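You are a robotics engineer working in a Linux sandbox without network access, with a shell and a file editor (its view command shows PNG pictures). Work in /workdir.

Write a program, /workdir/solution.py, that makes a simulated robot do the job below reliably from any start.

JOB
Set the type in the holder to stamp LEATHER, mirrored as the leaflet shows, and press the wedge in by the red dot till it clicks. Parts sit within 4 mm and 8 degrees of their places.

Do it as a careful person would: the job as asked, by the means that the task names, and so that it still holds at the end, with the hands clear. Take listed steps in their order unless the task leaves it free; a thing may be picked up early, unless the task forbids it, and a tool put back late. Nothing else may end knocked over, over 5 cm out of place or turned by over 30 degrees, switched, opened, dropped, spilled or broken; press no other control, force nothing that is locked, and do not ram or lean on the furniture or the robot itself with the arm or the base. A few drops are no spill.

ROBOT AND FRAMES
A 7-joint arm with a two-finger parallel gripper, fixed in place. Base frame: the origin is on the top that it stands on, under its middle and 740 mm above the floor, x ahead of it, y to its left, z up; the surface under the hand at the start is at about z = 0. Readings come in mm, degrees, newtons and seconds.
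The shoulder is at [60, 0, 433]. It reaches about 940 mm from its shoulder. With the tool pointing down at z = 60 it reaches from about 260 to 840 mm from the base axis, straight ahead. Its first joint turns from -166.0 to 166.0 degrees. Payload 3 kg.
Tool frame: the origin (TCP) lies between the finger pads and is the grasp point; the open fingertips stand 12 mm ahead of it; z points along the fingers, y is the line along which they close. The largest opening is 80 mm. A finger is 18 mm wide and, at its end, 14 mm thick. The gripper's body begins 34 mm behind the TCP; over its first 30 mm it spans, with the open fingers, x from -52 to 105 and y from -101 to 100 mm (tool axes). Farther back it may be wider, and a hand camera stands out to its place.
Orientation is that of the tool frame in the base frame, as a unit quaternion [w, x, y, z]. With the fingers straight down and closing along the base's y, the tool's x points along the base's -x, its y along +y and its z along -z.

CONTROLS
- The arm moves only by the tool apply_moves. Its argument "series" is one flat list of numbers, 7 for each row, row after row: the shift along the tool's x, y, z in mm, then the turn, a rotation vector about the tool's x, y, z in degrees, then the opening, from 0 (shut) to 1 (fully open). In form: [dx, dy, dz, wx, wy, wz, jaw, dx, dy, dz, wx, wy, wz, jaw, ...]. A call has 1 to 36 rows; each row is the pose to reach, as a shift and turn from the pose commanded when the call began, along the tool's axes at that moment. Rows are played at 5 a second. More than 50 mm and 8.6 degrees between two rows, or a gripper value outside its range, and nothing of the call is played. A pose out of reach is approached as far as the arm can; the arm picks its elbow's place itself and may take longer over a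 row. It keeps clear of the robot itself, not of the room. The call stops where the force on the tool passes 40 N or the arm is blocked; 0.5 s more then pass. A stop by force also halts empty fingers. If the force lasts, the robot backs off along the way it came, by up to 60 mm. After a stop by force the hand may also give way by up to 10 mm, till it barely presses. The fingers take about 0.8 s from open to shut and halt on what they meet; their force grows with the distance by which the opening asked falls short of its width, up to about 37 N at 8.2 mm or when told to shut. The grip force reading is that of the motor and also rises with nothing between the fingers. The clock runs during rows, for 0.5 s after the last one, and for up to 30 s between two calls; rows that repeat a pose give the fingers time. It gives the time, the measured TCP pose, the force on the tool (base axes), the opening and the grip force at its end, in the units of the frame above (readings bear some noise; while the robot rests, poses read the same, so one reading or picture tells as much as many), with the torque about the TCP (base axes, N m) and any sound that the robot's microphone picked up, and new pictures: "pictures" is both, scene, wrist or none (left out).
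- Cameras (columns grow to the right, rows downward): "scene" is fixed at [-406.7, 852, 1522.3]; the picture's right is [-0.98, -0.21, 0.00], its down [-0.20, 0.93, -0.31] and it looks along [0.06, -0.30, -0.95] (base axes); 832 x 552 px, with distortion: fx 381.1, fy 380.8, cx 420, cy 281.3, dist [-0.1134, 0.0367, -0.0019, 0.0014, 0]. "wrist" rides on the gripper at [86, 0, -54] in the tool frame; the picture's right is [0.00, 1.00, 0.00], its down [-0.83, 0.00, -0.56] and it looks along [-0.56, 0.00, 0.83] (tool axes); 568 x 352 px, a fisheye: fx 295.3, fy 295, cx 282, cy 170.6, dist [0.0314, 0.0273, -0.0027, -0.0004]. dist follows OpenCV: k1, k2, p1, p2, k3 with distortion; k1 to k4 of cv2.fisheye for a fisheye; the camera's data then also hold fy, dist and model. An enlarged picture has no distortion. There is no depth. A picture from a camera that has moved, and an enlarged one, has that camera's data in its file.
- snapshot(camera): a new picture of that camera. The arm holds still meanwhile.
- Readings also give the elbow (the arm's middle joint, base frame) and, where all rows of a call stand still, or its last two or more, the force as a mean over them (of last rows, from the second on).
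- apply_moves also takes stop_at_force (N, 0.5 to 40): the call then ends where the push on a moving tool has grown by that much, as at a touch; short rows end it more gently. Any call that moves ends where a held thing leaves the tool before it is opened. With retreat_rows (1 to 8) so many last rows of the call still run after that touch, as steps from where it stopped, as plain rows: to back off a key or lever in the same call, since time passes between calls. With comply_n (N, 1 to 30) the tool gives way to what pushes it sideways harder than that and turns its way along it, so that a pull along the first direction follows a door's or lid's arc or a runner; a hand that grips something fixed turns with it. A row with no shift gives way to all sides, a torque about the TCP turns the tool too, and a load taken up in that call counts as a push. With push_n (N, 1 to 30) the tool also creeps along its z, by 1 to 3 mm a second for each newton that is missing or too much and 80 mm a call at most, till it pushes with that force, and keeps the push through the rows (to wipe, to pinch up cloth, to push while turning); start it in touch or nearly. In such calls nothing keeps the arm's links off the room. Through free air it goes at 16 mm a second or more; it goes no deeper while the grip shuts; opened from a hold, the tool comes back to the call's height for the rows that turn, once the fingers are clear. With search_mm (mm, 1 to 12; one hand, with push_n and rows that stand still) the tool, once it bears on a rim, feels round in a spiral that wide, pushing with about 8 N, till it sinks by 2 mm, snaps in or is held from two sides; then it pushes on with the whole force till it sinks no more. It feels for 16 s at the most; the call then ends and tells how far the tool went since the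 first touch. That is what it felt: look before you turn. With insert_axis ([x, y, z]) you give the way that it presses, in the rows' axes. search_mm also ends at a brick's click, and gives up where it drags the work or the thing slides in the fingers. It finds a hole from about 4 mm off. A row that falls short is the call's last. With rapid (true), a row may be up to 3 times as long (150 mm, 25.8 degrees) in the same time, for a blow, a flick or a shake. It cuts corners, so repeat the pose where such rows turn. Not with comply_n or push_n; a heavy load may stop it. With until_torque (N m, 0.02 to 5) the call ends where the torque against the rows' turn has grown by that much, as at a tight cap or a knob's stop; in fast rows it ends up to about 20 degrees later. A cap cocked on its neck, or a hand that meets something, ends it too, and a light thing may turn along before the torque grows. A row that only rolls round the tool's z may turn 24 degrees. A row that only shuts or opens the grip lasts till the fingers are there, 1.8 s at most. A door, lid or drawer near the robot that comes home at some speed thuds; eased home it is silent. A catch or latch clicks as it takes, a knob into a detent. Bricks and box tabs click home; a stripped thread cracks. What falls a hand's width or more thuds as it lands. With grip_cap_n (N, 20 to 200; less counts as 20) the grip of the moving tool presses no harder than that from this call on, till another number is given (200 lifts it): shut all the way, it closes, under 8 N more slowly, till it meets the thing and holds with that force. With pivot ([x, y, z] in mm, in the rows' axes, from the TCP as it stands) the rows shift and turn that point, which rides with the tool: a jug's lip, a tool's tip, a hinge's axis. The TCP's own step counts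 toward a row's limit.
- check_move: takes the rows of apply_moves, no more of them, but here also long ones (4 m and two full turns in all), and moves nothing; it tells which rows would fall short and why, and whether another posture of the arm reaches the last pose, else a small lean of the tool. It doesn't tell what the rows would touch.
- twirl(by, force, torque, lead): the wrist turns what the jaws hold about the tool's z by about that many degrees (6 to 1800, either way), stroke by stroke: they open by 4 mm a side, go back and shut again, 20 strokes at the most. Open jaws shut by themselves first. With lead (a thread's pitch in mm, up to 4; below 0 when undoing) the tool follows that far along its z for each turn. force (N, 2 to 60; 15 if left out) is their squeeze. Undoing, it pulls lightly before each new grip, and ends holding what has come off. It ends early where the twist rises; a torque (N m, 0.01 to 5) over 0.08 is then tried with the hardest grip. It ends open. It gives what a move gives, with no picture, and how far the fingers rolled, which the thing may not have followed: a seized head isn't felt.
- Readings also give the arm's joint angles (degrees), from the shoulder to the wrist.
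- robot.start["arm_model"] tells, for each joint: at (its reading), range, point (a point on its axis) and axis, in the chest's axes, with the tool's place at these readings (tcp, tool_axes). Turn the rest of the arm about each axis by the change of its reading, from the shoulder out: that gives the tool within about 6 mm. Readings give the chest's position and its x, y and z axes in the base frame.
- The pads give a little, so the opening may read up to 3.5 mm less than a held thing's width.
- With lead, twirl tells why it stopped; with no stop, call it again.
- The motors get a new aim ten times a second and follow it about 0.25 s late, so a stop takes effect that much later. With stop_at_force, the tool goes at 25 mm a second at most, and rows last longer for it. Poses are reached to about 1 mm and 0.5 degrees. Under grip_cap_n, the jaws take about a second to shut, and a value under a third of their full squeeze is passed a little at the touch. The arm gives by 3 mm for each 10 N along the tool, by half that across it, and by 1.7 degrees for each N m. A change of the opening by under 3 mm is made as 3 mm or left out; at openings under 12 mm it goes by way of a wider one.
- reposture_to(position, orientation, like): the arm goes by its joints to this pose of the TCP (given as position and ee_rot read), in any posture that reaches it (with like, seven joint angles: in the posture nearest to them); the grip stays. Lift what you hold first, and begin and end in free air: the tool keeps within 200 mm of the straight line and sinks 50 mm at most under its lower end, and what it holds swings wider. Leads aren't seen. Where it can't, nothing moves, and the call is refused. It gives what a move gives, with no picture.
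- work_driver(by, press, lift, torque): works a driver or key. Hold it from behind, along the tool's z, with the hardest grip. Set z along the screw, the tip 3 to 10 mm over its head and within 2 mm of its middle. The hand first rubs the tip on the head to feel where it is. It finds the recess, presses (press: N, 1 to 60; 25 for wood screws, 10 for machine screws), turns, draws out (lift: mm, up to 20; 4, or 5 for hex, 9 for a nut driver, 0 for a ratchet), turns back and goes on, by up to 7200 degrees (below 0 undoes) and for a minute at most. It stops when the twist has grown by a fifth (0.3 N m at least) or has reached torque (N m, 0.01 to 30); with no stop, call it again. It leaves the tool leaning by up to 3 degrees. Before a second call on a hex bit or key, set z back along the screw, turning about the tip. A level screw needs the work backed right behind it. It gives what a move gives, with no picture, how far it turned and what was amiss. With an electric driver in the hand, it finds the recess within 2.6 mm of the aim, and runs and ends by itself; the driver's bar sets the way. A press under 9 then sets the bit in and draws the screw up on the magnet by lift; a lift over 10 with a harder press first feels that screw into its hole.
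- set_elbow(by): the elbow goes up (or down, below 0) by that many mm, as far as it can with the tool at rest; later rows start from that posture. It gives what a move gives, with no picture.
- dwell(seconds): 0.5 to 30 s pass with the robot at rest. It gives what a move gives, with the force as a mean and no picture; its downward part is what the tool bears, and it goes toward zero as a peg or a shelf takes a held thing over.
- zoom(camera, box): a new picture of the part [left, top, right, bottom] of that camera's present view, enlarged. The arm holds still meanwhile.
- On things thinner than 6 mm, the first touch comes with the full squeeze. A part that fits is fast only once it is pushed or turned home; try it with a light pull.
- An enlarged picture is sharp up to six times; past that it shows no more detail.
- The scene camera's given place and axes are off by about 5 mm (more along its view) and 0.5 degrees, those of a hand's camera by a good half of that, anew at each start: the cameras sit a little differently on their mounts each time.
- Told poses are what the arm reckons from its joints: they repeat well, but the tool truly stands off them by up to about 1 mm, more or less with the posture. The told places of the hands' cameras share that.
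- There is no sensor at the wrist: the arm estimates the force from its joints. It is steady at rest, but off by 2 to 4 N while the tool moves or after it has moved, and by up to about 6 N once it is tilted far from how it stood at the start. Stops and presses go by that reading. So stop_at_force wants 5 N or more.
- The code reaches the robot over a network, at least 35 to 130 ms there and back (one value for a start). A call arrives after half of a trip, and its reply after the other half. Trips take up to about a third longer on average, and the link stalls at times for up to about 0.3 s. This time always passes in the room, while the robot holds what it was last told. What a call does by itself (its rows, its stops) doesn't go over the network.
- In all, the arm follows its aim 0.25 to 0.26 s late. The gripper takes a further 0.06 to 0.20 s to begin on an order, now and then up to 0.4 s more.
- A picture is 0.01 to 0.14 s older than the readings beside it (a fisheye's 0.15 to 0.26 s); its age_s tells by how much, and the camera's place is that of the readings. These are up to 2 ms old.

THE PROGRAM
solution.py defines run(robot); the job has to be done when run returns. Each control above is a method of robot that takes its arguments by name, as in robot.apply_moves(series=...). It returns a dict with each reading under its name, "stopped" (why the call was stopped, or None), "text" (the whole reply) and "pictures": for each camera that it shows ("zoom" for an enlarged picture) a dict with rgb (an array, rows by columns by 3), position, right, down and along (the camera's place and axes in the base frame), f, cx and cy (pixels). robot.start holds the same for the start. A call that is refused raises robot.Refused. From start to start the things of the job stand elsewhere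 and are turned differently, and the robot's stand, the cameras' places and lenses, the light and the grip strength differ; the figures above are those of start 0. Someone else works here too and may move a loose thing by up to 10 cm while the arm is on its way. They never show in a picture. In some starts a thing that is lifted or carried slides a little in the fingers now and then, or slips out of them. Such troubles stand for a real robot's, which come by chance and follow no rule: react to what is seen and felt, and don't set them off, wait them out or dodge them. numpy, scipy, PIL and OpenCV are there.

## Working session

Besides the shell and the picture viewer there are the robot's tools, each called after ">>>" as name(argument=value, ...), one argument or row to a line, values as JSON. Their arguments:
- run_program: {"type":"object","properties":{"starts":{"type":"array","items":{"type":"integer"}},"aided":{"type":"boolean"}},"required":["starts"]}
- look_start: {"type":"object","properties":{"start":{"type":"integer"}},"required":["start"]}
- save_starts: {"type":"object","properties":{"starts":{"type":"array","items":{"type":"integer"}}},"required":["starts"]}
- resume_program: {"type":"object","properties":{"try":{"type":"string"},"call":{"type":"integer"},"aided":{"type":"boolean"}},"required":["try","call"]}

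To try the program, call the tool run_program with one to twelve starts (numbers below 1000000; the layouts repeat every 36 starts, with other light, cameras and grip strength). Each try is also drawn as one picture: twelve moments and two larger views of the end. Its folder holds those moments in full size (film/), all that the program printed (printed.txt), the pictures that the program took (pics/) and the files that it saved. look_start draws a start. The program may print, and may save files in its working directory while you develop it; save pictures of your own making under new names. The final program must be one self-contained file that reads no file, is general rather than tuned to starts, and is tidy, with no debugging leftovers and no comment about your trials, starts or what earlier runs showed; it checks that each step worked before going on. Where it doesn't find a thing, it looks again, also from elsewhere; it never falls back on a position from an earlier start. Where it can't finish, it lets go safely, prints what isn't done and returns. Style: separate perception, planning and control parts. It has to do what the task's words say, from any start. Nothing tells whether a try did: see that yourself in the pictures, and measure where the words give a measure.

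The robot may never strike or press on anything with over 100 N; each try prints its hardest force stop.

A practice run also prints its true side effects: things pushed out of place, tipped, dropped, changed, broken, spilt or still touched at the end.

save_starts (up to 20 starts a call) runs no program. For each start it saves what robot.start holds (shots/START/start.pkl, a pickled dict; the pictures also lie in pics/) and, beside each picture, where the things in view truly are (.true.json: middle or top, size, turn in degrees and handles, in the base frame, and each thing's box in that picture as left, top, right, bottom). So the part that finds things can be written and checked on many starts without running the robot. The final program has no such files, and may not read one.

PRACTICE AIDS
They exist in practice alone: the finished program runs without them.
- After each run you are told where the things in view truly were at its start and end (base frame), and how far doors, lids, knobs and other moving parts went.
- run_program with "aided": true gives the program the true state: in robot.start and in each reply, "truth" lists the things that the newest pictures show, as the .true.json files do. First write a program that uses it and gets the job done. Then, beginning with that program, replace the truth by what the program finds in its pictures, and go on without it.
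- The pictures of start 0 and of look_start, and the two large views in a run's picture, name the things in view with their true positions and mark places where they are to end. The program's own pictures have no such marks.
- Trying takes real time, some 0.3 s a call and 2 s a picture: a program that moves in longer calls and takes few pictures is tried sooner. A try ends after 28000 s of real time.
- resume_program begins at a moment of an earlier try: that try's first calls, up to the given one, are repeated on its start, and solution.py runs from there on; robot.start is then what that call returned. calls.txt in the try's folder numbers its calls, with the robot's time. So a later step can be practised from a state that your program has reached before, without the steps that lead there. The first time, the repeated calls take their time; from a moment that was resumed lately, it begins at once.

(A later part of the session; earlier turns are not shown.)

View /workdir/pics/m.png

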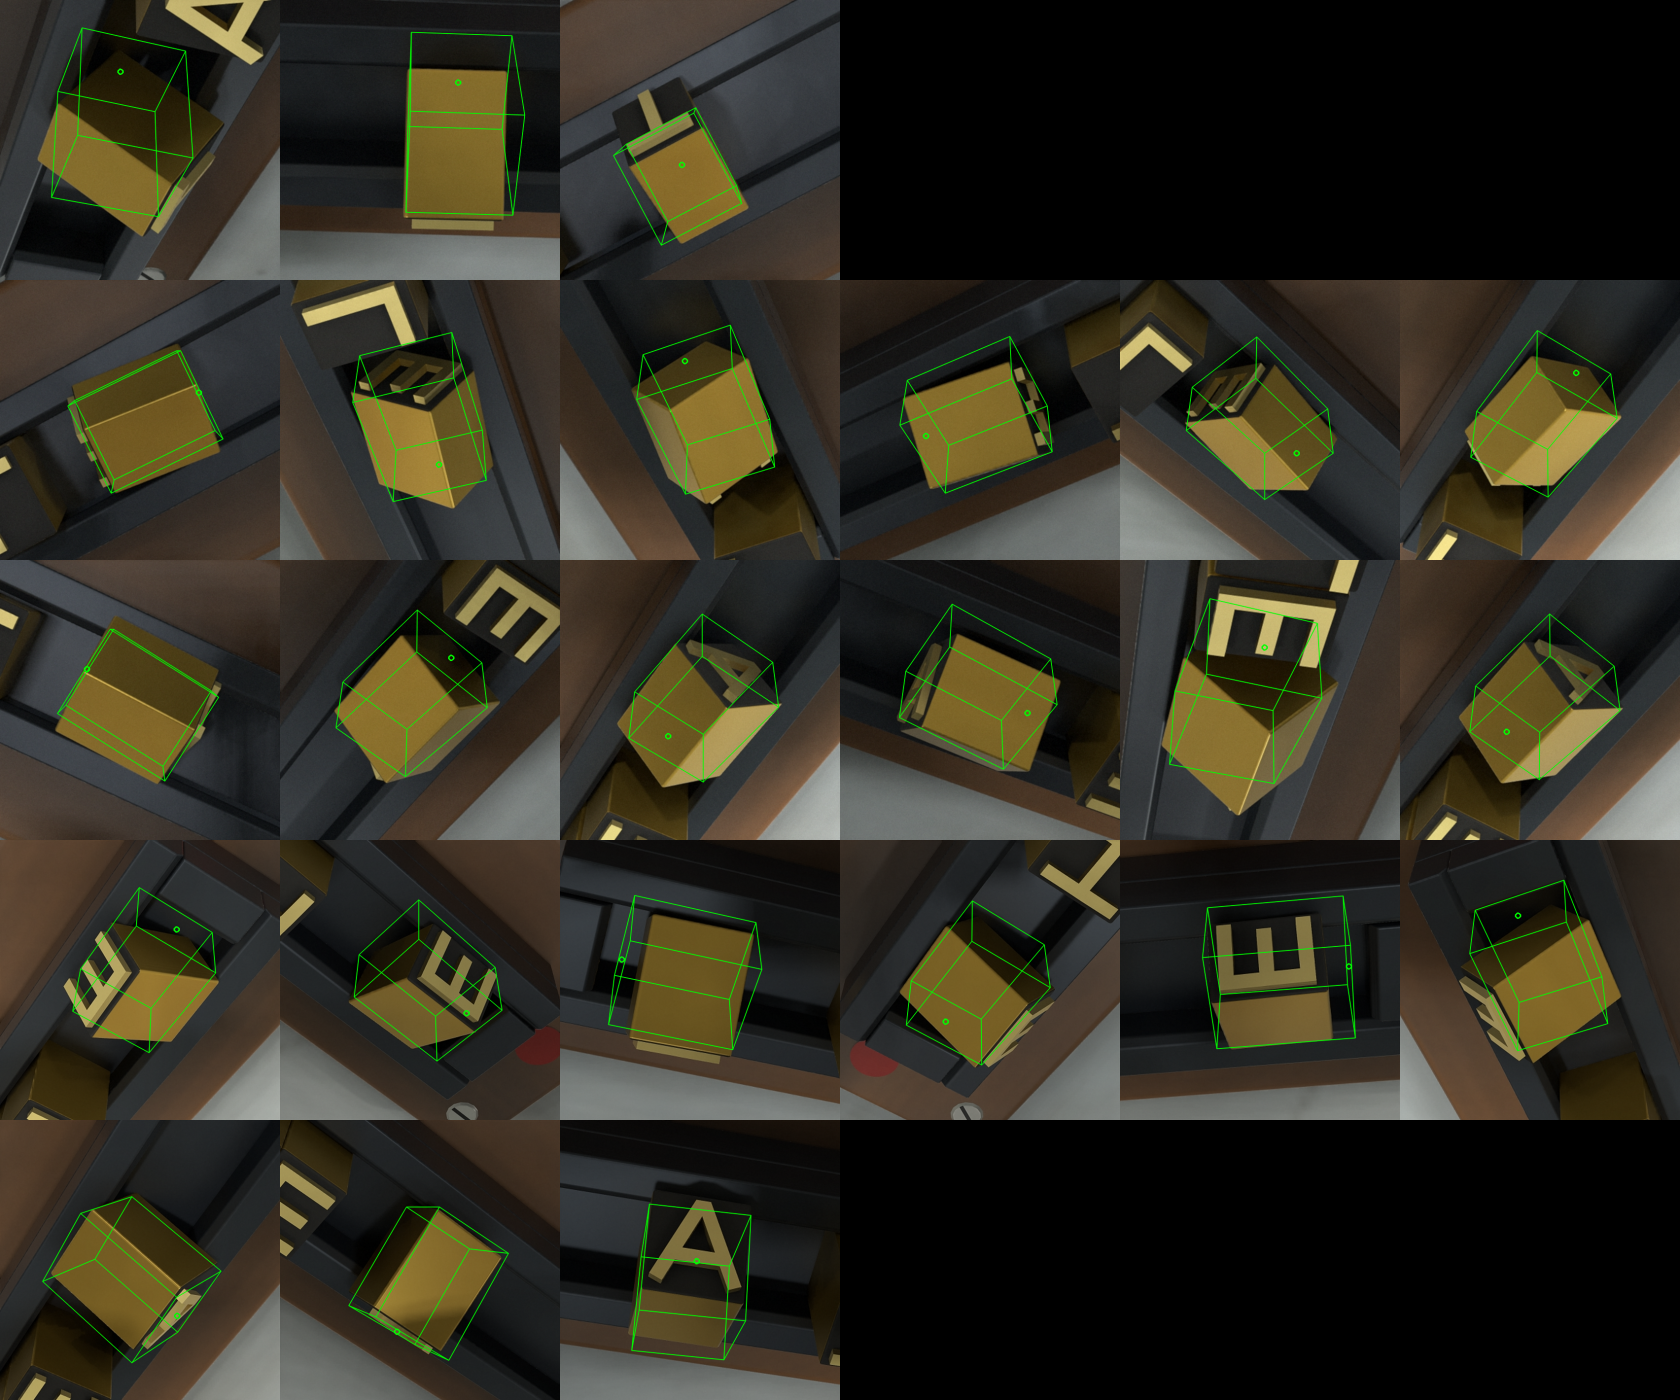

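```bash
cd /workdir && wc -l src/*.py && cat src/00_base.py && cat src/10_view.py
```

```text
   288 src/00_base.py
   223 src/10_view.py
   323 src/11_parts.py
   103 src/20_kin.py
   458 src/21_plan.py
   108 src/30_control.py
   526 src/40_job.py
  2029 total
"""Set a line of brass type in its holder and lock it with the wedge.

The file has five parts: geometry and models, perception, planning, control and the job itself.
Lengths are in mm and angles in degrees; a pose is a 4 x 4 matrix in the base frame.
"""
import contextlib
import copy
import functools
import itertools
from dataclasses import dataclass, field, replace

import cv2
import numpy as np
from scipy import ndimage
from scipy.optimize import least_squares, minimize
from scipy.sparse.csgraph import dijkstra
from scipy.spatial import ConvexHull
from scipy.spatial.transform import Rotation

WEDGE = "wedge"
UNREAD = "unread type"
LINE = [*"LEATHER", WEDGE]


class Setback(Exception):
    """A step did not work, but a fresh look and another attempt may still do it."""


class Slipped(Setback):
    """The held part has left the fingers."""


class Bumped(Setback):
    """The arm has met something on its way."""


class Refusal(Setback):
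    """The robot has refused a move; nothing has moved."""


class OutOfReach(Setback):
    """The arm has fallen short of a pose."""


class GiveUp(Exception):
    """The job cannot be finished."""


# ======================================================================================
# Geometry and models
# ======================================================================================

AXES = np.r_[np.eye(3), -np.eye(3)]
UP = AXES[2]


def pose(rotation=None, position=(0, 0, 0)):
    matrix = np.eye(4)
    if rotation is not None:
        matrix[:3, :3] = rotation
    matrix[:3, 3] = position
    return matrix


def shift(x=0.0, y=0.0, z=0.0):
    return pose(position=(x, y, z))


def turn(axis, degrees):
    return pose(Rotation.from_euler(axis, degrees, degrees=True).as_matrix())


def flat_pose(x, y, yaw, z=0.0):
    return shift(x, y, z) @ turn("z", yaw)


def from_vector(six):
    """The pose that a shift and a rotation vector describe."""
    return pose(Rotation.from_rotvec(six[3:], degrees=True).as_matrix(), six[:3])


def to_vector(matrix):
    return np.r_[matrix[:3, 3], Rotation.from_matrix(matrix[:3, :3]).as_rotvec(degrees=True)]


def inverse(matrix):
    return pose(matrix[:3, :3].T, -matrix[:3, :3].T @ matrix[:3, 3])


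def carry(matrix, points):
    """Points given in a pose's frame, in the frame that the pose is given in."""
    return np.asarray(points, float) @ matrix[:3, :3].T + matrix[:3, 3]


def heading(vector):
    return np.degrees(np.arctan2(vector[1], vector[0]))


def wrap(degrees):
    return (degrees + 180.0) % 360.0 - 180.0


def gap_between(first, second):
    """How far two poses lie apart: (mm, degrees)."""
    six = to_vector(inverse(first) @ second)
    return np.linalg.norm(six[:3]), np.linalg.norm(six[3:])


def box_corners(low, high):
    return np.array(list(itertools.product(*zip(low, high))), float)


def tool_pose(position, yaw, tilt=0.0):
    """Fingers down and the hand camera facing along yaw; a positive tilt raises the camera."""
    return shift(*position) @ turn("z", yaw) @ turn("y", 180.0 + tilt)


# The holder: origin on the table under its middle, x from the red dot to the line's first letter.
PLATE_HALF = (99.0, 40.0)
PLATE_TOP = 14.0
SCREWS = np.array([(x, y, 14.3) for x in (-88.0, 88.0) for y in (-29.0, 29.0)])
SCREW_RADIUS = 4.0
DOT = np.array([-85.0, 0.0, 14.3])
RAIL_HALF = (69.0, 17.0)
RAIL_TOP = 33.0
CHANNEL_HALF = (59.5, 9.5)
CHANNEL_FLOOR = 24.0

# A part: origin in the middle of its foot, x along the line, y towards the top of its letter.
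DEPTH = 18.0
BODY_HEIGHT = 21.0
FACE_HEIGHT = 23.0
WEDGE_FOOT = 10.0
WEDGE_TAPER = 6.0
WIDTHS = {"L": 12.5, "E": 13.5, "A": 16.5, "T": 14.5, "H": 15.5, "R": 15.0,
          "F": 13.0, "P": 14.0, "K": 16.0, WEDGE: 16.0, UNREAD: 14.5}

# The letters as they are cast, mirrored: the middle lines of their strokes.
STROKE = 2.4
GLYPHS = {
    "L": [[(3.85, 7.4), (3.85, -6.2), (-5.05, -6.2)]],
    "E": [[(-5.55, 6.2), (4.35, 6.2), (4.35, -6.2), (-5.55, -6.2)], [(4.35, 0), (-4.3, 0)]],
    "A": [[(-6.25, -7.25), (-0.45, 6.5), (0.45, 6.5), (6.25, -7.25)], [(-4.2, -2.8), (4.2, -2.8)]],
    "T": [[(-6.05, 6.2), (6.05, 6.2)], [(0, 6.2), (0, -7.4)]],
    "H": [[(-5.35, 7.4), (-5.35, -7.4)], [(5.35, 7.4), (5.35, -7.4)], [(-5.35, 0), (5.35, 0)]],
    "R": [[(5.1, -7.4), (5.1, 6.2), (-1.4, 6.2), (-4.5, 4.3), (-4.5, 1.5), (-1.4, -0.35), (5.1, -0.35)],
          [(-0.4, -0.35), (-5.7, -6.9)]],
    "F": [[(-5.3, 6.2), (4.1, 6.2), (4.1, -7.4)], [(4.1, 0), (-4.05, 0)]],
    "P": [[(4.6, -7.4), (4.6, 6.2), (-1.7, 6.2), (-4.55, 4.3), (-4.55, 1.3), (-1.7, -0.6), (4.6, -0.6)]],
    "K": [[(5.6, 7.4), (5.6, -7.4)], [(5.6, -0.7), (-5.8, 6.85)], [(1.7, 1.5), (-6.3, -7.0)]],
}

# The leaflet: origin on the table under the middle of its front edge, y towards its back.
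BOARD_HALF = 210.0
BOARD_LENGTH = 303.0
BOARD_LEAN = 29.0
LEAFLET_DEPTH = 193.0
DRAWINGS = [  # shade and outline on the board
    (0.25, [(-186, 236), (-72, 222), (-78, 178), (-192, 192)]),
    (0.25, [(-55, 103), (61, 88), (55, 42), (-61, 57)]),
    (0.25, [(74, 91), (196, 91), (196, 40), (74, 40)]),
    (0.55, [(-65, 217), (63, 202), (55, 143), (-65, 143)]),
    (0.55, [(68, 217), (199, 200), (199, 143), (68, 143)]),
    (0.55, [(-177, 84), (-68, 70), (-68, 8), (-190, 8)]),
]
BOARD = turn("x", 90.0 - BOARD_LEAN)

# The hand, in the tool frame.
FINGER_TIP = 12.0
FINGER_HALF = 9.0
FINGER_THICKNESS = 14.0
FULL_OPENING = 80.0
HAND_CAMERA = shift(86, 0, -54) @ turn("y", -34.1)


@dataclass(eq=False)
class Part:
    """A piece of type or the wedge.

    Of a part that is not yet measured only the place is known; the pose of a doubtful one is a best guess.
    """
    name: str
    pose: np.ndarray
    width: float
    measured: bool = True
    doubtful: bool = False

    @property
    def size(self):
        return np.array([self.width, DEPTH, BODY_HEIGHT if self.name == WEDGE else FACE_HEIGHT])

    @property
    def centre(self):
        return carry(self.pose, (0, 0, self.size[2] / 2))

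    @property
    def up(self):
        """The part's own axis that points most nearly upward."""
        return AXES[np.argmax(AXES @ self.pose[2, :3])]

    @property
    def upright(self):
        return self.measured and not self.doubtful and self.pose[2, 2] > 0.95

    @property
    def bounds(self):
        """Two opposite corners of a box that holds the part, in its own frame."""
        half = self.size / 2 if self.measured else np.array([14.0, 14.0, 12.0])
        return (0, 0, self.size[2] / 2) - half, (0, 0, self.size[2] / 2) + half

    @property
    def corners(self):
        return carry(self.pose, box_corners(*self.bounds))

    @property
    def bottom(self):
        return self.corners[:, 2].min()

    @property
    def outline(self):
        """The corners of the part's true shape, in its own frame."""
        low, high = self.bounds
        if self.name != WEDGE or not self.measured:
            return box_corners(low, high)
        foot = box_corners((-WEDGE_FOOT / 2, low[1], 0), (WEDGE_FOOT / 2, high[1], 0))[::2]
        return np.r_[foot, box_corners(low + (0, 0, WEDGE_TAPER), high)]

    def moved(self, new_pose):
        return Part(self.name, new_pose, self.width)

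    def resting(self, up, x, y, yaw, ground=0.0):
        """The part at rest with this axis of its own upward and its centre over x, y."""
        across = np.roll(np.abs(up), 1)
        laid = pose([across, np.cross(up, across), up]) @ shift(z=-self.size[2] / 2)
        return self.moved(flat_pose(x, y, yaw, ground + np.abs(up) @ self.size / 2) @ laid)


def unmeasured(name, centre):
    """A part of which only the colour and the rough place are known."""
    name = WEDGE if name == WEDGE else UNREAD
    part = Part(name, np.eye(4), WIDTHS[name], measured=False)
    return replace(part, pose=shift(*centre - part.centre))


def place_in_line(index):
    """Where along the channel the part of this index stands when the line is closed up."""
    widths = [WIDTHS[name] for name in LINE]
    return CHANNEL_HALF[0] - sum(widths[:index]) - widths[index] / 2


def set_part(holder, index):
    """The part of this index as it is to stand in the holder."""
    return Part(LINE[index], holder @ shift(place_in_line(index), 0, CHANNEL_FLOOR), WIDTHS[LINE[index]])


def apart(first, second):
    return np.linalg.norm(first.centre - second.centre)


@dataclass
class Bench:
    """What is known of the work place."""
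    holder: np.ndarray = None
    leaflet: np.ndarray = None
    loose: list = field(default_factory=list)
    line: list = field(default_factory=list)
    table_points: list = field(default_factory=list)

    def ground(self, points):
        """The height of the table or the holder at these places."""
        away = np.abs(carry(inverse(self.holder), points)[..., :2])
        return np.select([(away < half).all(-1) for half in (CHANNEL_HALF, RAIL_HALF, PLATE_HALF)],
                         [CHANNEL_FLOOR, RAIL_TOP, PLATE_TOP], 0.0)

    def relief(self, points, parts):
        """The same, with those of the parts that stand upright."""
        heights = self.ground(points)
        for part in filter(lambda part: part.upright, parts):
            covered = (np.abs(carry(inverse(part.pose), points)[..., :2]) < part.size[:2] / 2).all(-1)
            heights[covered] = part.bottom + BODY_HEIGHT
        return heights

    def swap(self, old, new):
        """Replace what is known of a loose part; either may be None."""
        self.loose = [part for part in self.loose if part is not old] + [new] * (new is not None)
        return new


# ======================================================================================
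# Perception
# ======================================================================================

class View:
    """A picture with its camera. Colours are kept as logarithms, relative to the table's."""

    def __init__(self, picture, mount=np.eye(4), white=0.0):
        self.rgb = picture["rgb"]
        self.tones = (np.log(self.rgb + 6.0) - white).astype(np.float32)
        self.glare = (self.rgb[..., :2] > 244).all(-1)
        self.size = np.array(self.rgb.shape[1::-1])
        self.lens, self.bend = picture.get("model"), picture.get("dist")
        self.focal = np.array([picture["f"], picture.get("fy", picture["f"])])
        self.middle = np.array([picture["cx"], picture["cy"]])
        axes = Rotation.from_matrix(np.c_[picture["right"], picture["down"], picture["along"]])
        self.told = pose(axes.as_matrix(), picture["position"])
        self.camera = self.told @ mount

    @property
    def eye(self):
        return self.camera[:3, 3]

    def _fisheye(self, angle):
        return angle * np.polyval([*self.bend[::-1], 1.0], angle ** 2)

    def project(self, points, camera=None):
        """The pixels of points; those far off the camera's axis are put outside the picture."""
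        local = carry(inverse(self.camera if camera is None else camera), points)
        flat = local[..., :2] / np.maximum(local[..., 2:], 1e-3)
        radius = np.linalg.norm(flat, axis=-1, keepdims=True) + 1e-9
        if self.lens == "fisheye":
            flat = flat * self._fisheye(np.arctan(radius)) / radius
        elif self.lens:
            k1, k2, p1, p2, k3 = self.bend
            flat = (flat * np.polyval([k3, k2, k1, 1.0], radius ** 2)
                    + 2 * flat.prod(-1, keepdims=True) * (p1, p2) + (radius ** 2 + 2 * flat ** 2) * (p2, p1))
        return np.where(radius < 3.0, flat * self.focal + self.middle, -1000.0)

    def rays(self, pixels):
        """The directions in which the hand camera sees these pixels."""
        flat = (np.asarray(pixels, float) - self.middle) / self.focal
        if self.lens == "fisheye":
            radius = np.linalg.norm(flat, axis=-1, keepdims=True) + 1e-9
            angles = np.linspace(0, 1.4, 400)
            flat = flat * np.tan(np.interp(radius, self._fisheye(angles), angles)) / radius
        rays = np.concatenate([flat, np.ones_like(flat[..., :1])], axis=-1) @ self.camera[:3, :3].T
        return rays / np.linalg.norm(rays, axis=-1, keepdims=True)

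    def on_level(self, pixels, height):
        rays = self.rays(pixels)
        return self.eye + rays * (height - self.eye[2]) / np.minimum(rays[..., 2:], -1e-3)

    def covers(self, pixels, border=1.0):
        return ((pixels >= border) & (pixels <= self.size - 1 - border)).all(-1)

    def sample(self, points, image=None):
        """The colours at a grid of points, and which of the points lie in the picture."""
        pixels = self.project(points).astype(np.float32)
        image = self.tones if image is None else image
        return cv2.remap(image, pixels, None, cv2.INTER_LINEAR, borderMode=cv2.BORDER_REPLICATE), self.covers(pixels)

    def box_around(self, points):
        """The square of the picture to enlarge for a good sight of these points, or None."""
        pixels = self.project(points)
        if not self.covers(pixels.mean(0), 4):
            return None
        half = np.clip(np.ptp(pixels, axis=0).max() / 2, 30, self.size.min() / 2)
        middle = np.clip((pixels.min(0) + pixels.max(0)) / 2, half, self.size - half)
        return [int(edge) for edge in (*(middle - half), *(middle + half))]


def grid(frame, half_x, half_y, step):
    """Points that cover a rectangle round the frame's origin; columns run along x, rows along y."""
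    columns, rows = int(half_x / step), int(half_y / step)
    x, y = np.meshgrid(np.arange(-columns, columns + 1) * step, np.arange(-rows, rows + 1) * step)
    return carry(frame, np.stack([x, y, np.zeros_like(x)], axis=-1))


def warmth(tones):
    return tones[..., 0] - tones[..., 2]


def redness(tones):
    return tones[..., 0] - tones[..., 1]


def yellowness(tones):
    return tones[..., 1] - tones[..., 2]


def filtered(image, kernel):
    return cv2.filter2D(image.astype(np.float32), -1, kernel.astype(np.float32), borderType=cv2.BORDER_REPLICATE)


def holder_candidates(view, count=3):
    """Where the picture shows something like a brown plate with a dark middle, best first."""
    step = 4.0
    points = grid(shift(200, 0, 20), 700, 850, step)
    tones, seen = view.sample(points)
    local = grid(np.eye(4), 125, 125, step)
    best, best_yaw = np.full(seen.shape, -1.0), np.zeros(seen.shape)
    for yaw in range(0, 180, 6):
        away = np.abs(carry(turn("z", -yaw), local)[..., :2])
        plate, rails = (away < PLATE_HALF).all(-1), (away < RAIL_HALF).all(-1)
        window = (away < np.add(PLATE_HALF, 14)).all(-1)
        window = window / window.sum()
        score = 0.0
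        for image, pattern, noise in ((tones.mean(-1), -1.0 * plate - 0.4 * rails, 0.12),
                                      (warmth(tones), 1.0 * (plate & ~rails), 0.06)):
            pattern = pattern - (pattern * window).sum()
            pattern = pattern * window / np.sqrt((pattern ** 2 * window).sum())
            spread = np.maximum(filtered(image ** 2, window) - filtered(image, window) ** 2, 0)
            score = score + filtered(image, pattern) / np.sqrt(spread + noise ** 2) / 2
        score[filtered(seen, plate / plate.sum()) < 0.9] = -1
        best_yaw[score > best] = yaw
        best = np.maximum(best, score)
    candidates = []
    while len(candidates) < count and best.max() > 0.38:
        peak = np.unravel_index(best.argmax(), best.shape)
        candidates.append(flat_pose(*points[peak][:2], best_yaw[peak]))
        best[np.linalg.norm(points - points[peak], axis=-1) < 60] = -1
    return candidates


def find_screw(view, centre, reach):
    """The middle of a grey screw head near centre that stands out from the brown all round it, or None."""
    step, radius = 0.25, SCREW_RADIUS
    points = grid(shift(*centre), reach + radius + 4, reach + radius + 4, step)
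    tones, seen = view.sample(points)
    image = cv2.GaussianBlur(-warmth(tones), (0, 0), 0.4 / step)
    local = grid(np.eye(4), radius + 3.5, radius + 3.5, step)
    distance, sector = np.linalg.norm(local, axis=-1), heading(local.T).T // 60 % 6
    inner = distance < radius - 1
    rings = [(np.abs(distance - radius - 2.4) < 1) & (sector == number) for number in range(6)]
    inside = filtered(image, inner / inner.sum())
    around = np.array([filtered(image, ring / ring.sum()) for ring in rings])
    score = inside - around.max(0)
    score[(filtered(~seen, distance < radius + 3) > 0.5) | (np.linalg.norm(points - centre, axis=-1) > reach)] = 0
    peak = np.unravel_index(score.argmax(), score.shape)
    if score[peak] < 0.22:
        return None
    rim = np.median(around, axis=0)[peak]
    disc = (image > (inside[peak] + rim) / 2) & (np.linalg.norm(points - points[peak], axis=-1) < radius + 2)
    disc = points[ndimage.binary_closing(disc, np.ones((7, 7)))]
    if not 0.7 < len(disc) * step ** 2 / (np.pi * radius ** 2) < 1.45:
        return None
    narrow, wide = np.linalg.eigvalsh(np.cov(disc[:, :2].T))
    return disc.mean(0) if wide < 1.5 * narrow else None


def find_screws(view, holder, reach):
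    """The holder's screws that show near their expected places: (in the holder, as seen)."""
    found = [(screw, find_screw(view, carry(holder, screw), reach)) for screw in SCREWS]
    return [(screw, seen) for screw, seen in found if seen is not None]


def holder_from_screws(view, screws):
    """The holder's pose, but for a half turn, if at least three screws were found and they agree."""
    if len(screws) < 3:
        return None
    local, seen = np.array(screws)[:, :, :2].transpose(1, 0, 2) @ (1, 1j)
    spin = np.vdot(local - local.mean(), seen - seen.mean()) / np.vdot(local - local.mean(), local - local.mean())
    origin = seen.mean() - spin * local.mean()
    if np.abs(origin + spin * local - seen).max() > 1.8 or abs(abs(spin) - 1) > 0.01 + 14 / view.eye[2]:
        return None
    return flat_pose(origin.real, origin.imag, np.angle(spin, deg=True))


def dot_area(view, holder):
    """How many mm2 of red show about where the holder's red dot should be."""
    tones, seen = view.sample(grid(holder @ shift(*DOT), 11, 11, 1.0))
    return (seen & (redness(tones) - yellowness(tones) > 0.3)).sum()


def calibrate(sightings, holder):
    """How the hand camera really sits, and the holder's pose, from screws seen in several views."""
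    marks = [(view, np.array([screw for screw, _ in screws]), view.project([seen for _, seen in screws]))
             for view, screws in sightings]

    def misses(values):
        mount, placed = from_vector(values[:6]), holder @ flat_pose(*values[6:])
        errors = [(view.project(carry(placed, screws), view.told @ mount) - pixels).ravel()
                  * np.linalg.norm(view.eye - holder[:3, 3]) / view.focal[0] for view, screws, pixels in marks]
        return np.concatenate([*errors, values[:3] / 12, values[3:6] / 1.2])

    values = least_squares(misses, np.zeros(9), loss="soft_l1", f_scale=0.5).x
    return from_vector(values[:6]), holder @ flat_pose(*values[6:])


def table_white(view, holder):
    """The colour of the table beside the holder."""
    tones, seen = view.sample(grid(holder, 170, 110, 4))
    return np.median(tones[seen], axis=0)


def find_leaflet(view, holder, side):
    """The leaflet's pose on this side of the holder, found by the pattern of its drawings, or None."""
    spots = grid(shift(0, 135), 200, 125, 12).reshape(-1, 3)
    shades = np.zeros(len(spots))
    for shade, outline in DRAWINGS:
        inside = [cv2.pointPolygonTest(np.float32(outline), tuple(spot[:2]), False) > 0 for spot in spots]
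        shades[inside] = 1 - shade
    spots = carry(BOARD, spots)
    image = cv2.GaussianBlur(warmth(view.tones) - view.tones.mean(-1), (0, 0), 2.0)

    def placed(values):
        return holder @ turn("z", side) @ flat_pose(*values)

    def match(guesses):
        samples, seen = view.sample(np.array([carry(placed(values), spots) for values in guesses]), image)
        weights = seen / (seen.sum(1, keepdims=True) + 1e-9)
        first, second = (series - (series * weights).sum(1, keepdims=True) for series in (samples, shades[None]))
        spread = np.sqrt((first ** 2 * weights).sum(1) * (second ** 2 * weights).sum(1)) + 0.005
        return (first * second * weights).sum(1) / spread * np.minimum(1, seen.mean(1) / 0.7)

    guesses = list(itertools.product(range(-210, 211, 15), range(80, 291, 12), range(-28, 29, 7)))
    best = min((minimize(lambda values: -match([values])[0], guesses[index], method="Nelder-Mead",
                         options={"initial_simplex": guesses[index] + np.eye(4, 3) * (8, 8, 4), "xatol": 0.5})
                for index in np.argsort(match(guesses))[-3:]), key=lambda result: result.fun)
    return placed(best.x) if -best.fun > 0.58 else None
```

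```bash
cd /workdir && cat src/11_parts.py
```

```text
def brassiness(tones):
    """From -1 to 1: how surely a colour is that of brass."""
    return np.clip((yellowness(tones) - redness(tones) - 0.13) / 0.07, -1, 1)


def wedginess(tones):
    """From -1 to 1: how surely a colour is that of the wedge."""
    return np.clip((redness(tones) - yellowness(tones) - 0.3) / 0.15, -1, 1)


def softened(view, place, blur):
    """The picture's colours, blurred by that many mm as seen at the place."""
    scale = view.focal[0] / np.linalg.norm(view.eye - place)
    return cv2.GaussianBlur(view.tones, (0, 0), max(0.6, blur * scale))


def silhouettes(view, shapes):
    """The pixels that convex shapes, each given by its corners, cover."""
    mask = np.zeros(view.size[::-1], np.uint8)
    for pixels in map(view.project, shapes):
        if (pixels > -1000).all():
            cv2.fillConvexPoly(mask, cv2.convexHull(np.int32(pixels.round())), 1)
    return mask > 0


def known_colours(view, bench, parts, play):
    """The pixels whose colour the red dot or one of these parts accounts for."""
    shapes = [carry(part.pose, box_corners(*part.bounds + np.array([[-play], [play]]))) for part in parts]
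    return silhouettes(view, [*shapes, carry(bench.holder, DOT + box_corners((-8, -8, 0), (8, 8, 0)))])


def part_colours(view):
    """The pixels of a whole picture that have the colour of brass or of the wedge."""
    tones = cv2.GaussianBlur(view.tones, (0, 0), 0.8)
    return np.maximum(brassiness(tones), wedginess(tones)) > 0


def shows(view, part):
    """Whether there is something of a part's colour where the part should be."""
    covered = silhouettes(view, [part.corners])
    return (part_colours(view) & covered).sum() > 0.08 * covered.sum()


def unexplained(view, bench):
    """Parts on the table or the holder that the picture shows and that are not yet known, the largest first."""
    mask = part_colours(view) & ~known_colours(view, bench, bench.loose + bench.line, 3.5)
    mask = cv2.morphologyEx(np.uint8(mask), cv2.MORPH_CLOSE, np.ones((5, 5)))
    count, labels, sizes, middles = cv2.connectedComponentsWithStats(mask)
    ring = np.array([carry(turn("z", angle), [(30, 0, -10), (42, 0, -10), (54, 0, -10)]) for angle in range(0, 360, 15)])
    blobs = []
    for label in range(1, count):
        places = [view.on_level(middles[label], level + 10) for level in (RAIL_TOP, CHANNEL_FLOOR, PLATE_TOP, 0)]
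        place = next((place for place in places if bench.ground(place) > place[2] - 11), places[-1])
        distance = np.linalg.norm(place - view.eye)
        area = sizes[label, cv2.CC_STAT_AREA] * (distance / view.focal[0]) ** 2
        tones, seen = view.sample(place + ring)
        foreign = ((np.abs(redness(tones)) > 0.12) | (np.abs(yellowness(tones)) > 0.15)) & seen
        foreign &= (np.abs(carry(inverse(bench.holder), place + ring)[..., :2]) > np.add(PLATE_HALF, 15)).any(-1)
        if 25 < area < 2500 and distance < 620 and foreign.sum() < 0.28 * seen.sum():
            red = wedginess(view.tones[labels == label]).mean() > 0
            blobs.append((area, unmeasured(WEDGE if red else UNREAD, place)))
    return [part for _, part in sorted(blobs, key=lambda blob: -blob[0])]


@functools.lru_cache(maxsize=None)
def face_images(name, step):
    """The raised letter and the shoulder under it, as images with this many mm to the pixel."""
    x, y, _ = grid(np.eye(4), WIDTHS[name] / 2, DEPTH / 2, step).transpose(2, 0, 1)
    letter = np.zeros(x.shape, np.float32)
    for line in GLYPHS[name]:
        for number, (start, end) in enumerate(zip(line, line[1:])):
            way = complex(*end) - complex(*start)
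            local = (x + 1j * y - complex(*start)) * abs(way) / way
            depth = np.min([local.real + (STROKE / 2 if number else 0), abs(way) - local.real,
                            STROKE / 2 - np.abs(local.imag)], axis=0)
            letter = np.maximum(letter, np.clip(depth / step + 0.5, 0, 1)).astype(np.float32)
    return letter, np.ones_like(letter)


def face_pattern(name, step, slant):
    """How bright a letter's face looks from a slant; the walls of its strokes lie between light and dark."""
    letter, shoulder = face_images(name, step)

    def sunk(image, share):
        offset = slant * share * (FACE_HEIGHT - BODY_HEIGHT) / step
        return cv2.warpAffine(image, np.c_[np.eye(2), offset], image.shape[::-1])

    return np.maximum(letter, 0.4 * np.max([sunk(letter, 0.5), sunk(letter, 1), 1 - sunk(shoulder, 1)], axis=0))


def match_faces(view, light, face, reach, step, names, spins):
    """For each letter, its best match near the face's frame: (score, name, frame), the best first."""
    best = {name: (-1.0, name, face) for name in names}
    for spin in spins:
        frame = face @ turn("z", spin)
        image, _ = view.sample(grid(frame, reach + DEPTH / 2, reach + DEPTH / 2, step), light)
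        eye = carry(inverse(frame), view.eye)
        for name in names:
            scores = cv2.matchTemplate(image, face_pattern(name, step, eye[:2] / eye[2]), cv2.TM_CCOEFF_NORMED)
            peak = np.unravel_index(scores.argmax(), scores.shape)
            if scores[peak] > best[name][0]:
                best[name] = scores[peak], name, frame @ shift(*((peak - (np.array(scores.shape) - 1) / 2) * step)[::-1])
    return sorted(best.values(), key=lambda match: -match[0])


def looks_cast(view, tones, name, face):
    """Whether bright brass strokes stand on a dark, grey shoulder where this letter would be."""
    step, eye = 0.25, carry(inverse(face), view.eye)
    pattern = face_pattern(name, step, eye[:2] / eye[2])
    points = grid(face, WIDTHS[name] / 2, DEPTH / 2, step)
    samples, glare = view.sample(points, tones)[0], view.sample(points, np.uint8(view.glare))[0]
    brass, strokes, shoulder = brassiness(samples), pattern > 0.9, pattern < 0.1
    return (np.where(glare, 1, brass)[strokes].mean() > 0.2 and np.maximum(brass, wedginess(samples))[shoulder].mean() < 0
            and samples[strokes, 1].mean() - samples[shoulder, 1].mean() > 0.4)


def read_face(view, face, reach, names=GLYPHS, spins=range(0, 360, 10)):
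    """The type whose face shows near this frame, and how well it matches; (None, 0) if that is not clear."""
    eye = carry(inverse(face), view.eye)
    if eye[2] < 0.4 * np.linalg.norm(eye):
        return None, 0.0
    tones = softened(view, face[:3, 3], 0.2)
    light = tones[..., :2].mean(-1)
    matches = [match_faces(view, light, frame, 1.0, 0.2, [name], range(-7, 8))[0]
               for _, name, frame in match_faces(view, light, face, reach, 0.5, names, spins)[:3]]
    matches = sorted((match for match in matches if looks_cast(view, tones, *match[1:])), key=lambda match: -match[0])
    (score, name, frame), (second, _, _) = (matches + [(0.0, None, None)] * 2)[:2]
    if score < 0.68 or score - second < 0.05:
        return None, 0.0
    return Part(name, frame @ shift(z=-FACE_HEIGHT), WIDTHS[name]), score


def skin(part, count):
    """Points spread over the triangles of a part's surface, and each one's share of the outward area."""
    hull = ConvexHull(part.outline)
    first, second, third = hull.points[hull.simplices].transpose(1, 0, 2)[:, :, None]
    shares = (np.mgrid[:count, :count].reshape(2, -1, 1) + 1 / 3) / count
    shares = np.where(shares.sum(0) > 1, 1 - shares, shares)
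    areas = np.linalg.norm(np.cross(second - first, third - first), axis=-1) / 2 / count ** 2
    return first + shares[0] * (second - first) + shares[1] * (third - first), hull.equations[:, :3] * areas


class BlockFit:
    """Lays a part's shape over pictures so that it covers as much of its colour, and as little else, as it can."""

    FLAT_MOVES, ALL_MOVES = (0, 1, 5), range(6)
    MAP_HALF, MAP_STEP = 50.0, 0.5

    def __init__(self, views, place, red, bench, others):
        self.views, self.place, self.evidence, self.shadows = views, place, {}, {}
        relief = bench.relief(grid(shift(*place), self.MAP_HALF, self.MAP_HALF, self.MAP_STEP), others)
        self.solid = ndimage.minimum_filter(np.float32(relief), 7) - 1.5
        for view in views:
            tones, free = softened(view, place, 0.25), ~known_colours(view, bench, others, 0.5)
            sides = np.maximum(wedginess(tones) if red else brassiness(tones), view.glare - np.float32(1))
            dark = np.clip((np.percentile(tones[::8, ::8, 1], 70) - tones[..., 1] - 0.7) / 0.15, -1, 1)
            scale = view.focal[0] / np.linalg.norm(view.eye - place)
            for count, blur in ((4, 1.5), (9, 0.5)):
                self.evidence[view, count] = [cv2.GaussianBlur(np.where(free, image, np.minimum(image, 0)), (0, 0), blur * scale)
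                                              for image in (sides, sides if red else np.maximum(sides, dark))]
            slope = (view.eye - place)[1::-1] / (view.eye - place)[2] / self.MAP_STEP
            self.shadows[view] = np.max([ndimage.shift(self.solid, -rise * slope, order=0, mode="nearest") - rise
                                         for rise in range(0, 34)], axis=0)

    def _under(self, heights, points):
        """Which points lie under a map of heights."""
        cells = (points[..., :2] - self.place[:2] + self.MAP_HALF) / self.MAP_STEP
        return points[..., 2] < cv2.remap(heights, np.float32(cells), None, cv2.INTER_NEAREST,
                                          borderMode=cv2.BORDER_REPLICATE)

    def cover(self, part, poses, count=9):
        """For each pose: the evidence under what shows of the shape, and that area, both in mm2 per picture."""
        points, areas = skin(part, count)
        ends = np.repeat(np.abs(areas[:, 2]) > 0.9 * np.linalg.norm(areas, axis=1), count ** 2)
        points = points.reshape(-1, 3) @ poses[:, :3, :3].transpose(0, 2, 1) + poses[:, None, :3, 3]
        total = np.zeros((2, len(poses)))
        for view in self.views:
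            sight = view.eye - points.mean(1)
            sight = np.einsum("na,nab->nb", sight / np.linalg.norm(sight, axis=1, keepdims=True), poses[:, :3, :3])
            weights = np.repeat(np.maximum(sight @ areas.T, 0), count ** 2, axis=1)
            weights *= ~self._under(self.shadows[view], points)
            for image, chosen in zip(self.evidence[view, count], (~ends, ends)):
                samples, seen = view.sample(points[:, chosen], image)
                total += (samples * seen * weights[:, chosen]).sum(1), weights[:, chosen].sum(1)
        total /= len(self.views)
        total[0] -= self._under(self.solid, points) @ np.repeat(np.linalg.norm(areas, axis=1), count ** 2)
        return total

    def climb(self, part, moves=FLAT_MOVES):
        """The best fit near the part's present pose, and its score."""
        units = np.diag([1, 1, 1, 4, 4, 4])[list(moves)]
        units = np.r_[units, -units]
        steps = np.array([np.zeros(6), *units, *(a + b for a, b in itertools.combinations(units, 2) if any(a + b))])
        for size in (1.5, 0.6, 0.25):
            changes = np.array([from_vector(step * size) for step in steps])
            for _ in range(8):
                poses = shift(*part.centre) @ changes @ shift(*-part.centre) @ part.pose
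                scores = self.cover(part, poses)[0]
                part = part.moved(poses[scores.argmax()])
                if scores.argmax() == 0:
                    break
        return scores.max(), part

    def search(self, shape, up, places, reach):
        """Good fits of the shape at rest with this axis upward, near one of the places on the ground."""
        offsets = grid(np.eye(4), reach, reach, 3.0).reshape(-1, 3)
        fits = []
        for quarter in range(4 if shape.name == WEDGE and not up[2] else 2):
            poses = np.array([shape.resting(up, *place[:2], quarter * 90 + yaw, place[2]).pose
                              for place in places for yaw in range(0, 90, 15)])
            poses = np.repeat(poses[None], len(offsets), axis=0)
            poses[:, :, :3, 3] += offsets[:, None]
            poses = poses.reshape(-1, 4, 4)
            fits.append(self.climb(shape.moved(poses[self.cover(shape, poses, 4)[0].argmax()])))
        return fits

    def quality(self, part):
        evidence, area = self.cover(part, part.pose[None])
        return evidence[0] / max(area[0], 50.0)


def same_way(first, second, play=5.0):
    """Whether two poses of a block are nearly the same, but for a half turn about its length."""
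    agreement = np.diag(first.pose[:3, :3].T @ second.pose[:3, :3])
    return abs(agreement[0]) > 0.96 and agreement[2] > 0.96 and apart(first, second) < play


def standing_type(views, grounds):
    """The type that stands on one of these places; with several pictures, two have to agree on it."""
    readings = []
    for ground in grounds:
        parts = [reading for reading in (read_face(view, shift(*ground + FACE_HEIGHT * UP), 12) for view in views)
                 if reading[0]]
        for part, score in parts:
            agreeing = sum(other.name == part.name and same_way(other, part) for other, _ in parts)
            if agreeing >= min(2, len(views)):
                readings.append((agreeing + score, part))
    return max(readings, key=lambda reading: reading[0], default=(0, None))[1]


def oriented_type(fit, block):
    """The type that fills a fitted block, if a picture shows its face or at least its bare foot."""
    flip = shift(z=FACE_HEIGHT) @ turn("x", 180)
    ends = list(itertools.product(fit.views, (block.pose, block.pose @ flip)))
    for view, end in ends:
        part, _ = read_face(view, end @ shift(z=FACE_HEIGHT), 4, spins=(0, 90, 180, 270))
        if part:
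            part = part.moved(end @ turn("z", 90 * round(heading(end[:3, :3].T @ part.pose[:3, 0]) / 90)))
            return fit.climb(part.moved(shift(z=block.bottom - part.bottom) @ part.pose))[1]
    for view, end in ends:
        eye = carry(inverse(end), view.eye)
        tones, seen = view.sample(grid(end, block.width / 2 - 2, DEPTH / 2 - 2, 0.5), softened(view, block.centre, 0.25))
        if -eye[2] > 0.45 * np.linalg.norm(eye) and ((brassiness(tones) > 0) & seen).mean() > 0.93:
            return block.moved(end)
    return None


def identify(views, rough, bench):
    """The part that enlarged pictures show where a roughly known one is, or None if nothing fits them."""
    place, red = rough.centre, rough.name == WEDGE
    others = [part for part in bench.loose + bench.line if part is not rough]
    sight = (place - views[0].eye) / (place - views[0].eye)[2]
    levels = set(bench.ground(grid(shift(*place), 12, 12, 6)).flat)
    if CHANNEL_FLOOR in levels and bench.line:
        levels.add(CHANNEL_FLOOR + FACE_HEIGHT)
    grounds = [place + sight * (level + 10 - place[2]) - 10 * UP for level in levels]
    part = None if red else standing_type(views, grounds)
    if part and all(apart(part, other) > 9 for other in others):
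        return part
    if len(views) < 2:
        return None
    fit = BlockFit(views, place, red, bench, others)
    shapes = [Part(WEDGE, np.eye(4), WIDTHS[WEDGE])] if red else [Part(UNREAD, np.eye(4), width) for width in (13, 16)]
    fits = [each for shape in shapes for up in AXES[[0, 1, 2, 5][:3 + red]] for each in fit.search(shape, up, grounds, 6)]
    fits.sort(key=lambda each: -each[0])
    if len(views) > 2:
        leaning = [fit.climb(block, fit.ALL_MOVES) for _, block in fits[:4]]
        fits = sorted(fits + [each for each in leaning if each[0] > fits[0][0] + 30], key=lambda each: -each[0])
    score, block = fits[0]
    guess = replace(block, doubtful=True)
    if fit.quality(block) < 0.7:
        return guess if fit.quality(block) > 0.4 else None
    if not red:
        return oriented_type(fit, block) or guess
    rival = next(other_score for other_score, other in fits if not same_way(other, block))
    return block if score - rival > 22 - 6 * (len(views) - 2) else guess


def as_block(view, expected, bench, others=()):
    """The part as its outline places it, or None if no such outline shows about where it is expected."""
    fit = BlockFit([view], expected.centre, expected.name == WEDGE, bench, others)
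    _, part = fit.climb(expected)
    return part if same_way(part, expected, 8) and fit.quality(part) > 0.5 else None


def as_read(view, expected, bench):
    """An upright part as it is seen, or None if it does not stand the right way round where it is expected."""
    if expected.name == WEDGE:
        return as_block(view, expected, bench)
    part, _ = read_face(view, expected.pose @ shift(z=FACE_HEIGHT), 7, spins=(0,))
    return part if part and part.name == expected.name else None


def holder_by_screws(view, holder):
    """The holder's place as this picture's screws show it, which takes out the small errors of the arm."""
    misses = [seen - carry(holder, screw) for screw, seen in find_screws(view, holder, 5)]
    return shift(*np.median(misses, axis=0)) @ holder if misses else holder


def channel_offset(view, stretch):
    """How far to the side the picture shows a stretch of the rails, given by a frame on top of them; or None."""
    step = 0.1
    tones, seen = view.sample(grid(stretch, 12, RAIL_HALF[1] + 5, step), softened(view, stretch[:3, 3], 0.15))
    profile, count = np.median(warmth(tones), axis=1), round(10 / step)
    edges = []
    for side in (profile[:count], profile[::-1][:count]):
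        plate, rail = np.median(side[:count // 5]), np.median(side[-count // 5:])
        edges += [np.clip((side - rail) / (plate - rail), 0, 1).sum() * step] if plate - rail > 0.15 else []
    if len(edges) < 2 or seen.mean() < 0.9 or abs(sum(edges) - 10) > 2.5:
        return None
    return (edges[0] - edges[1]) / 2
```

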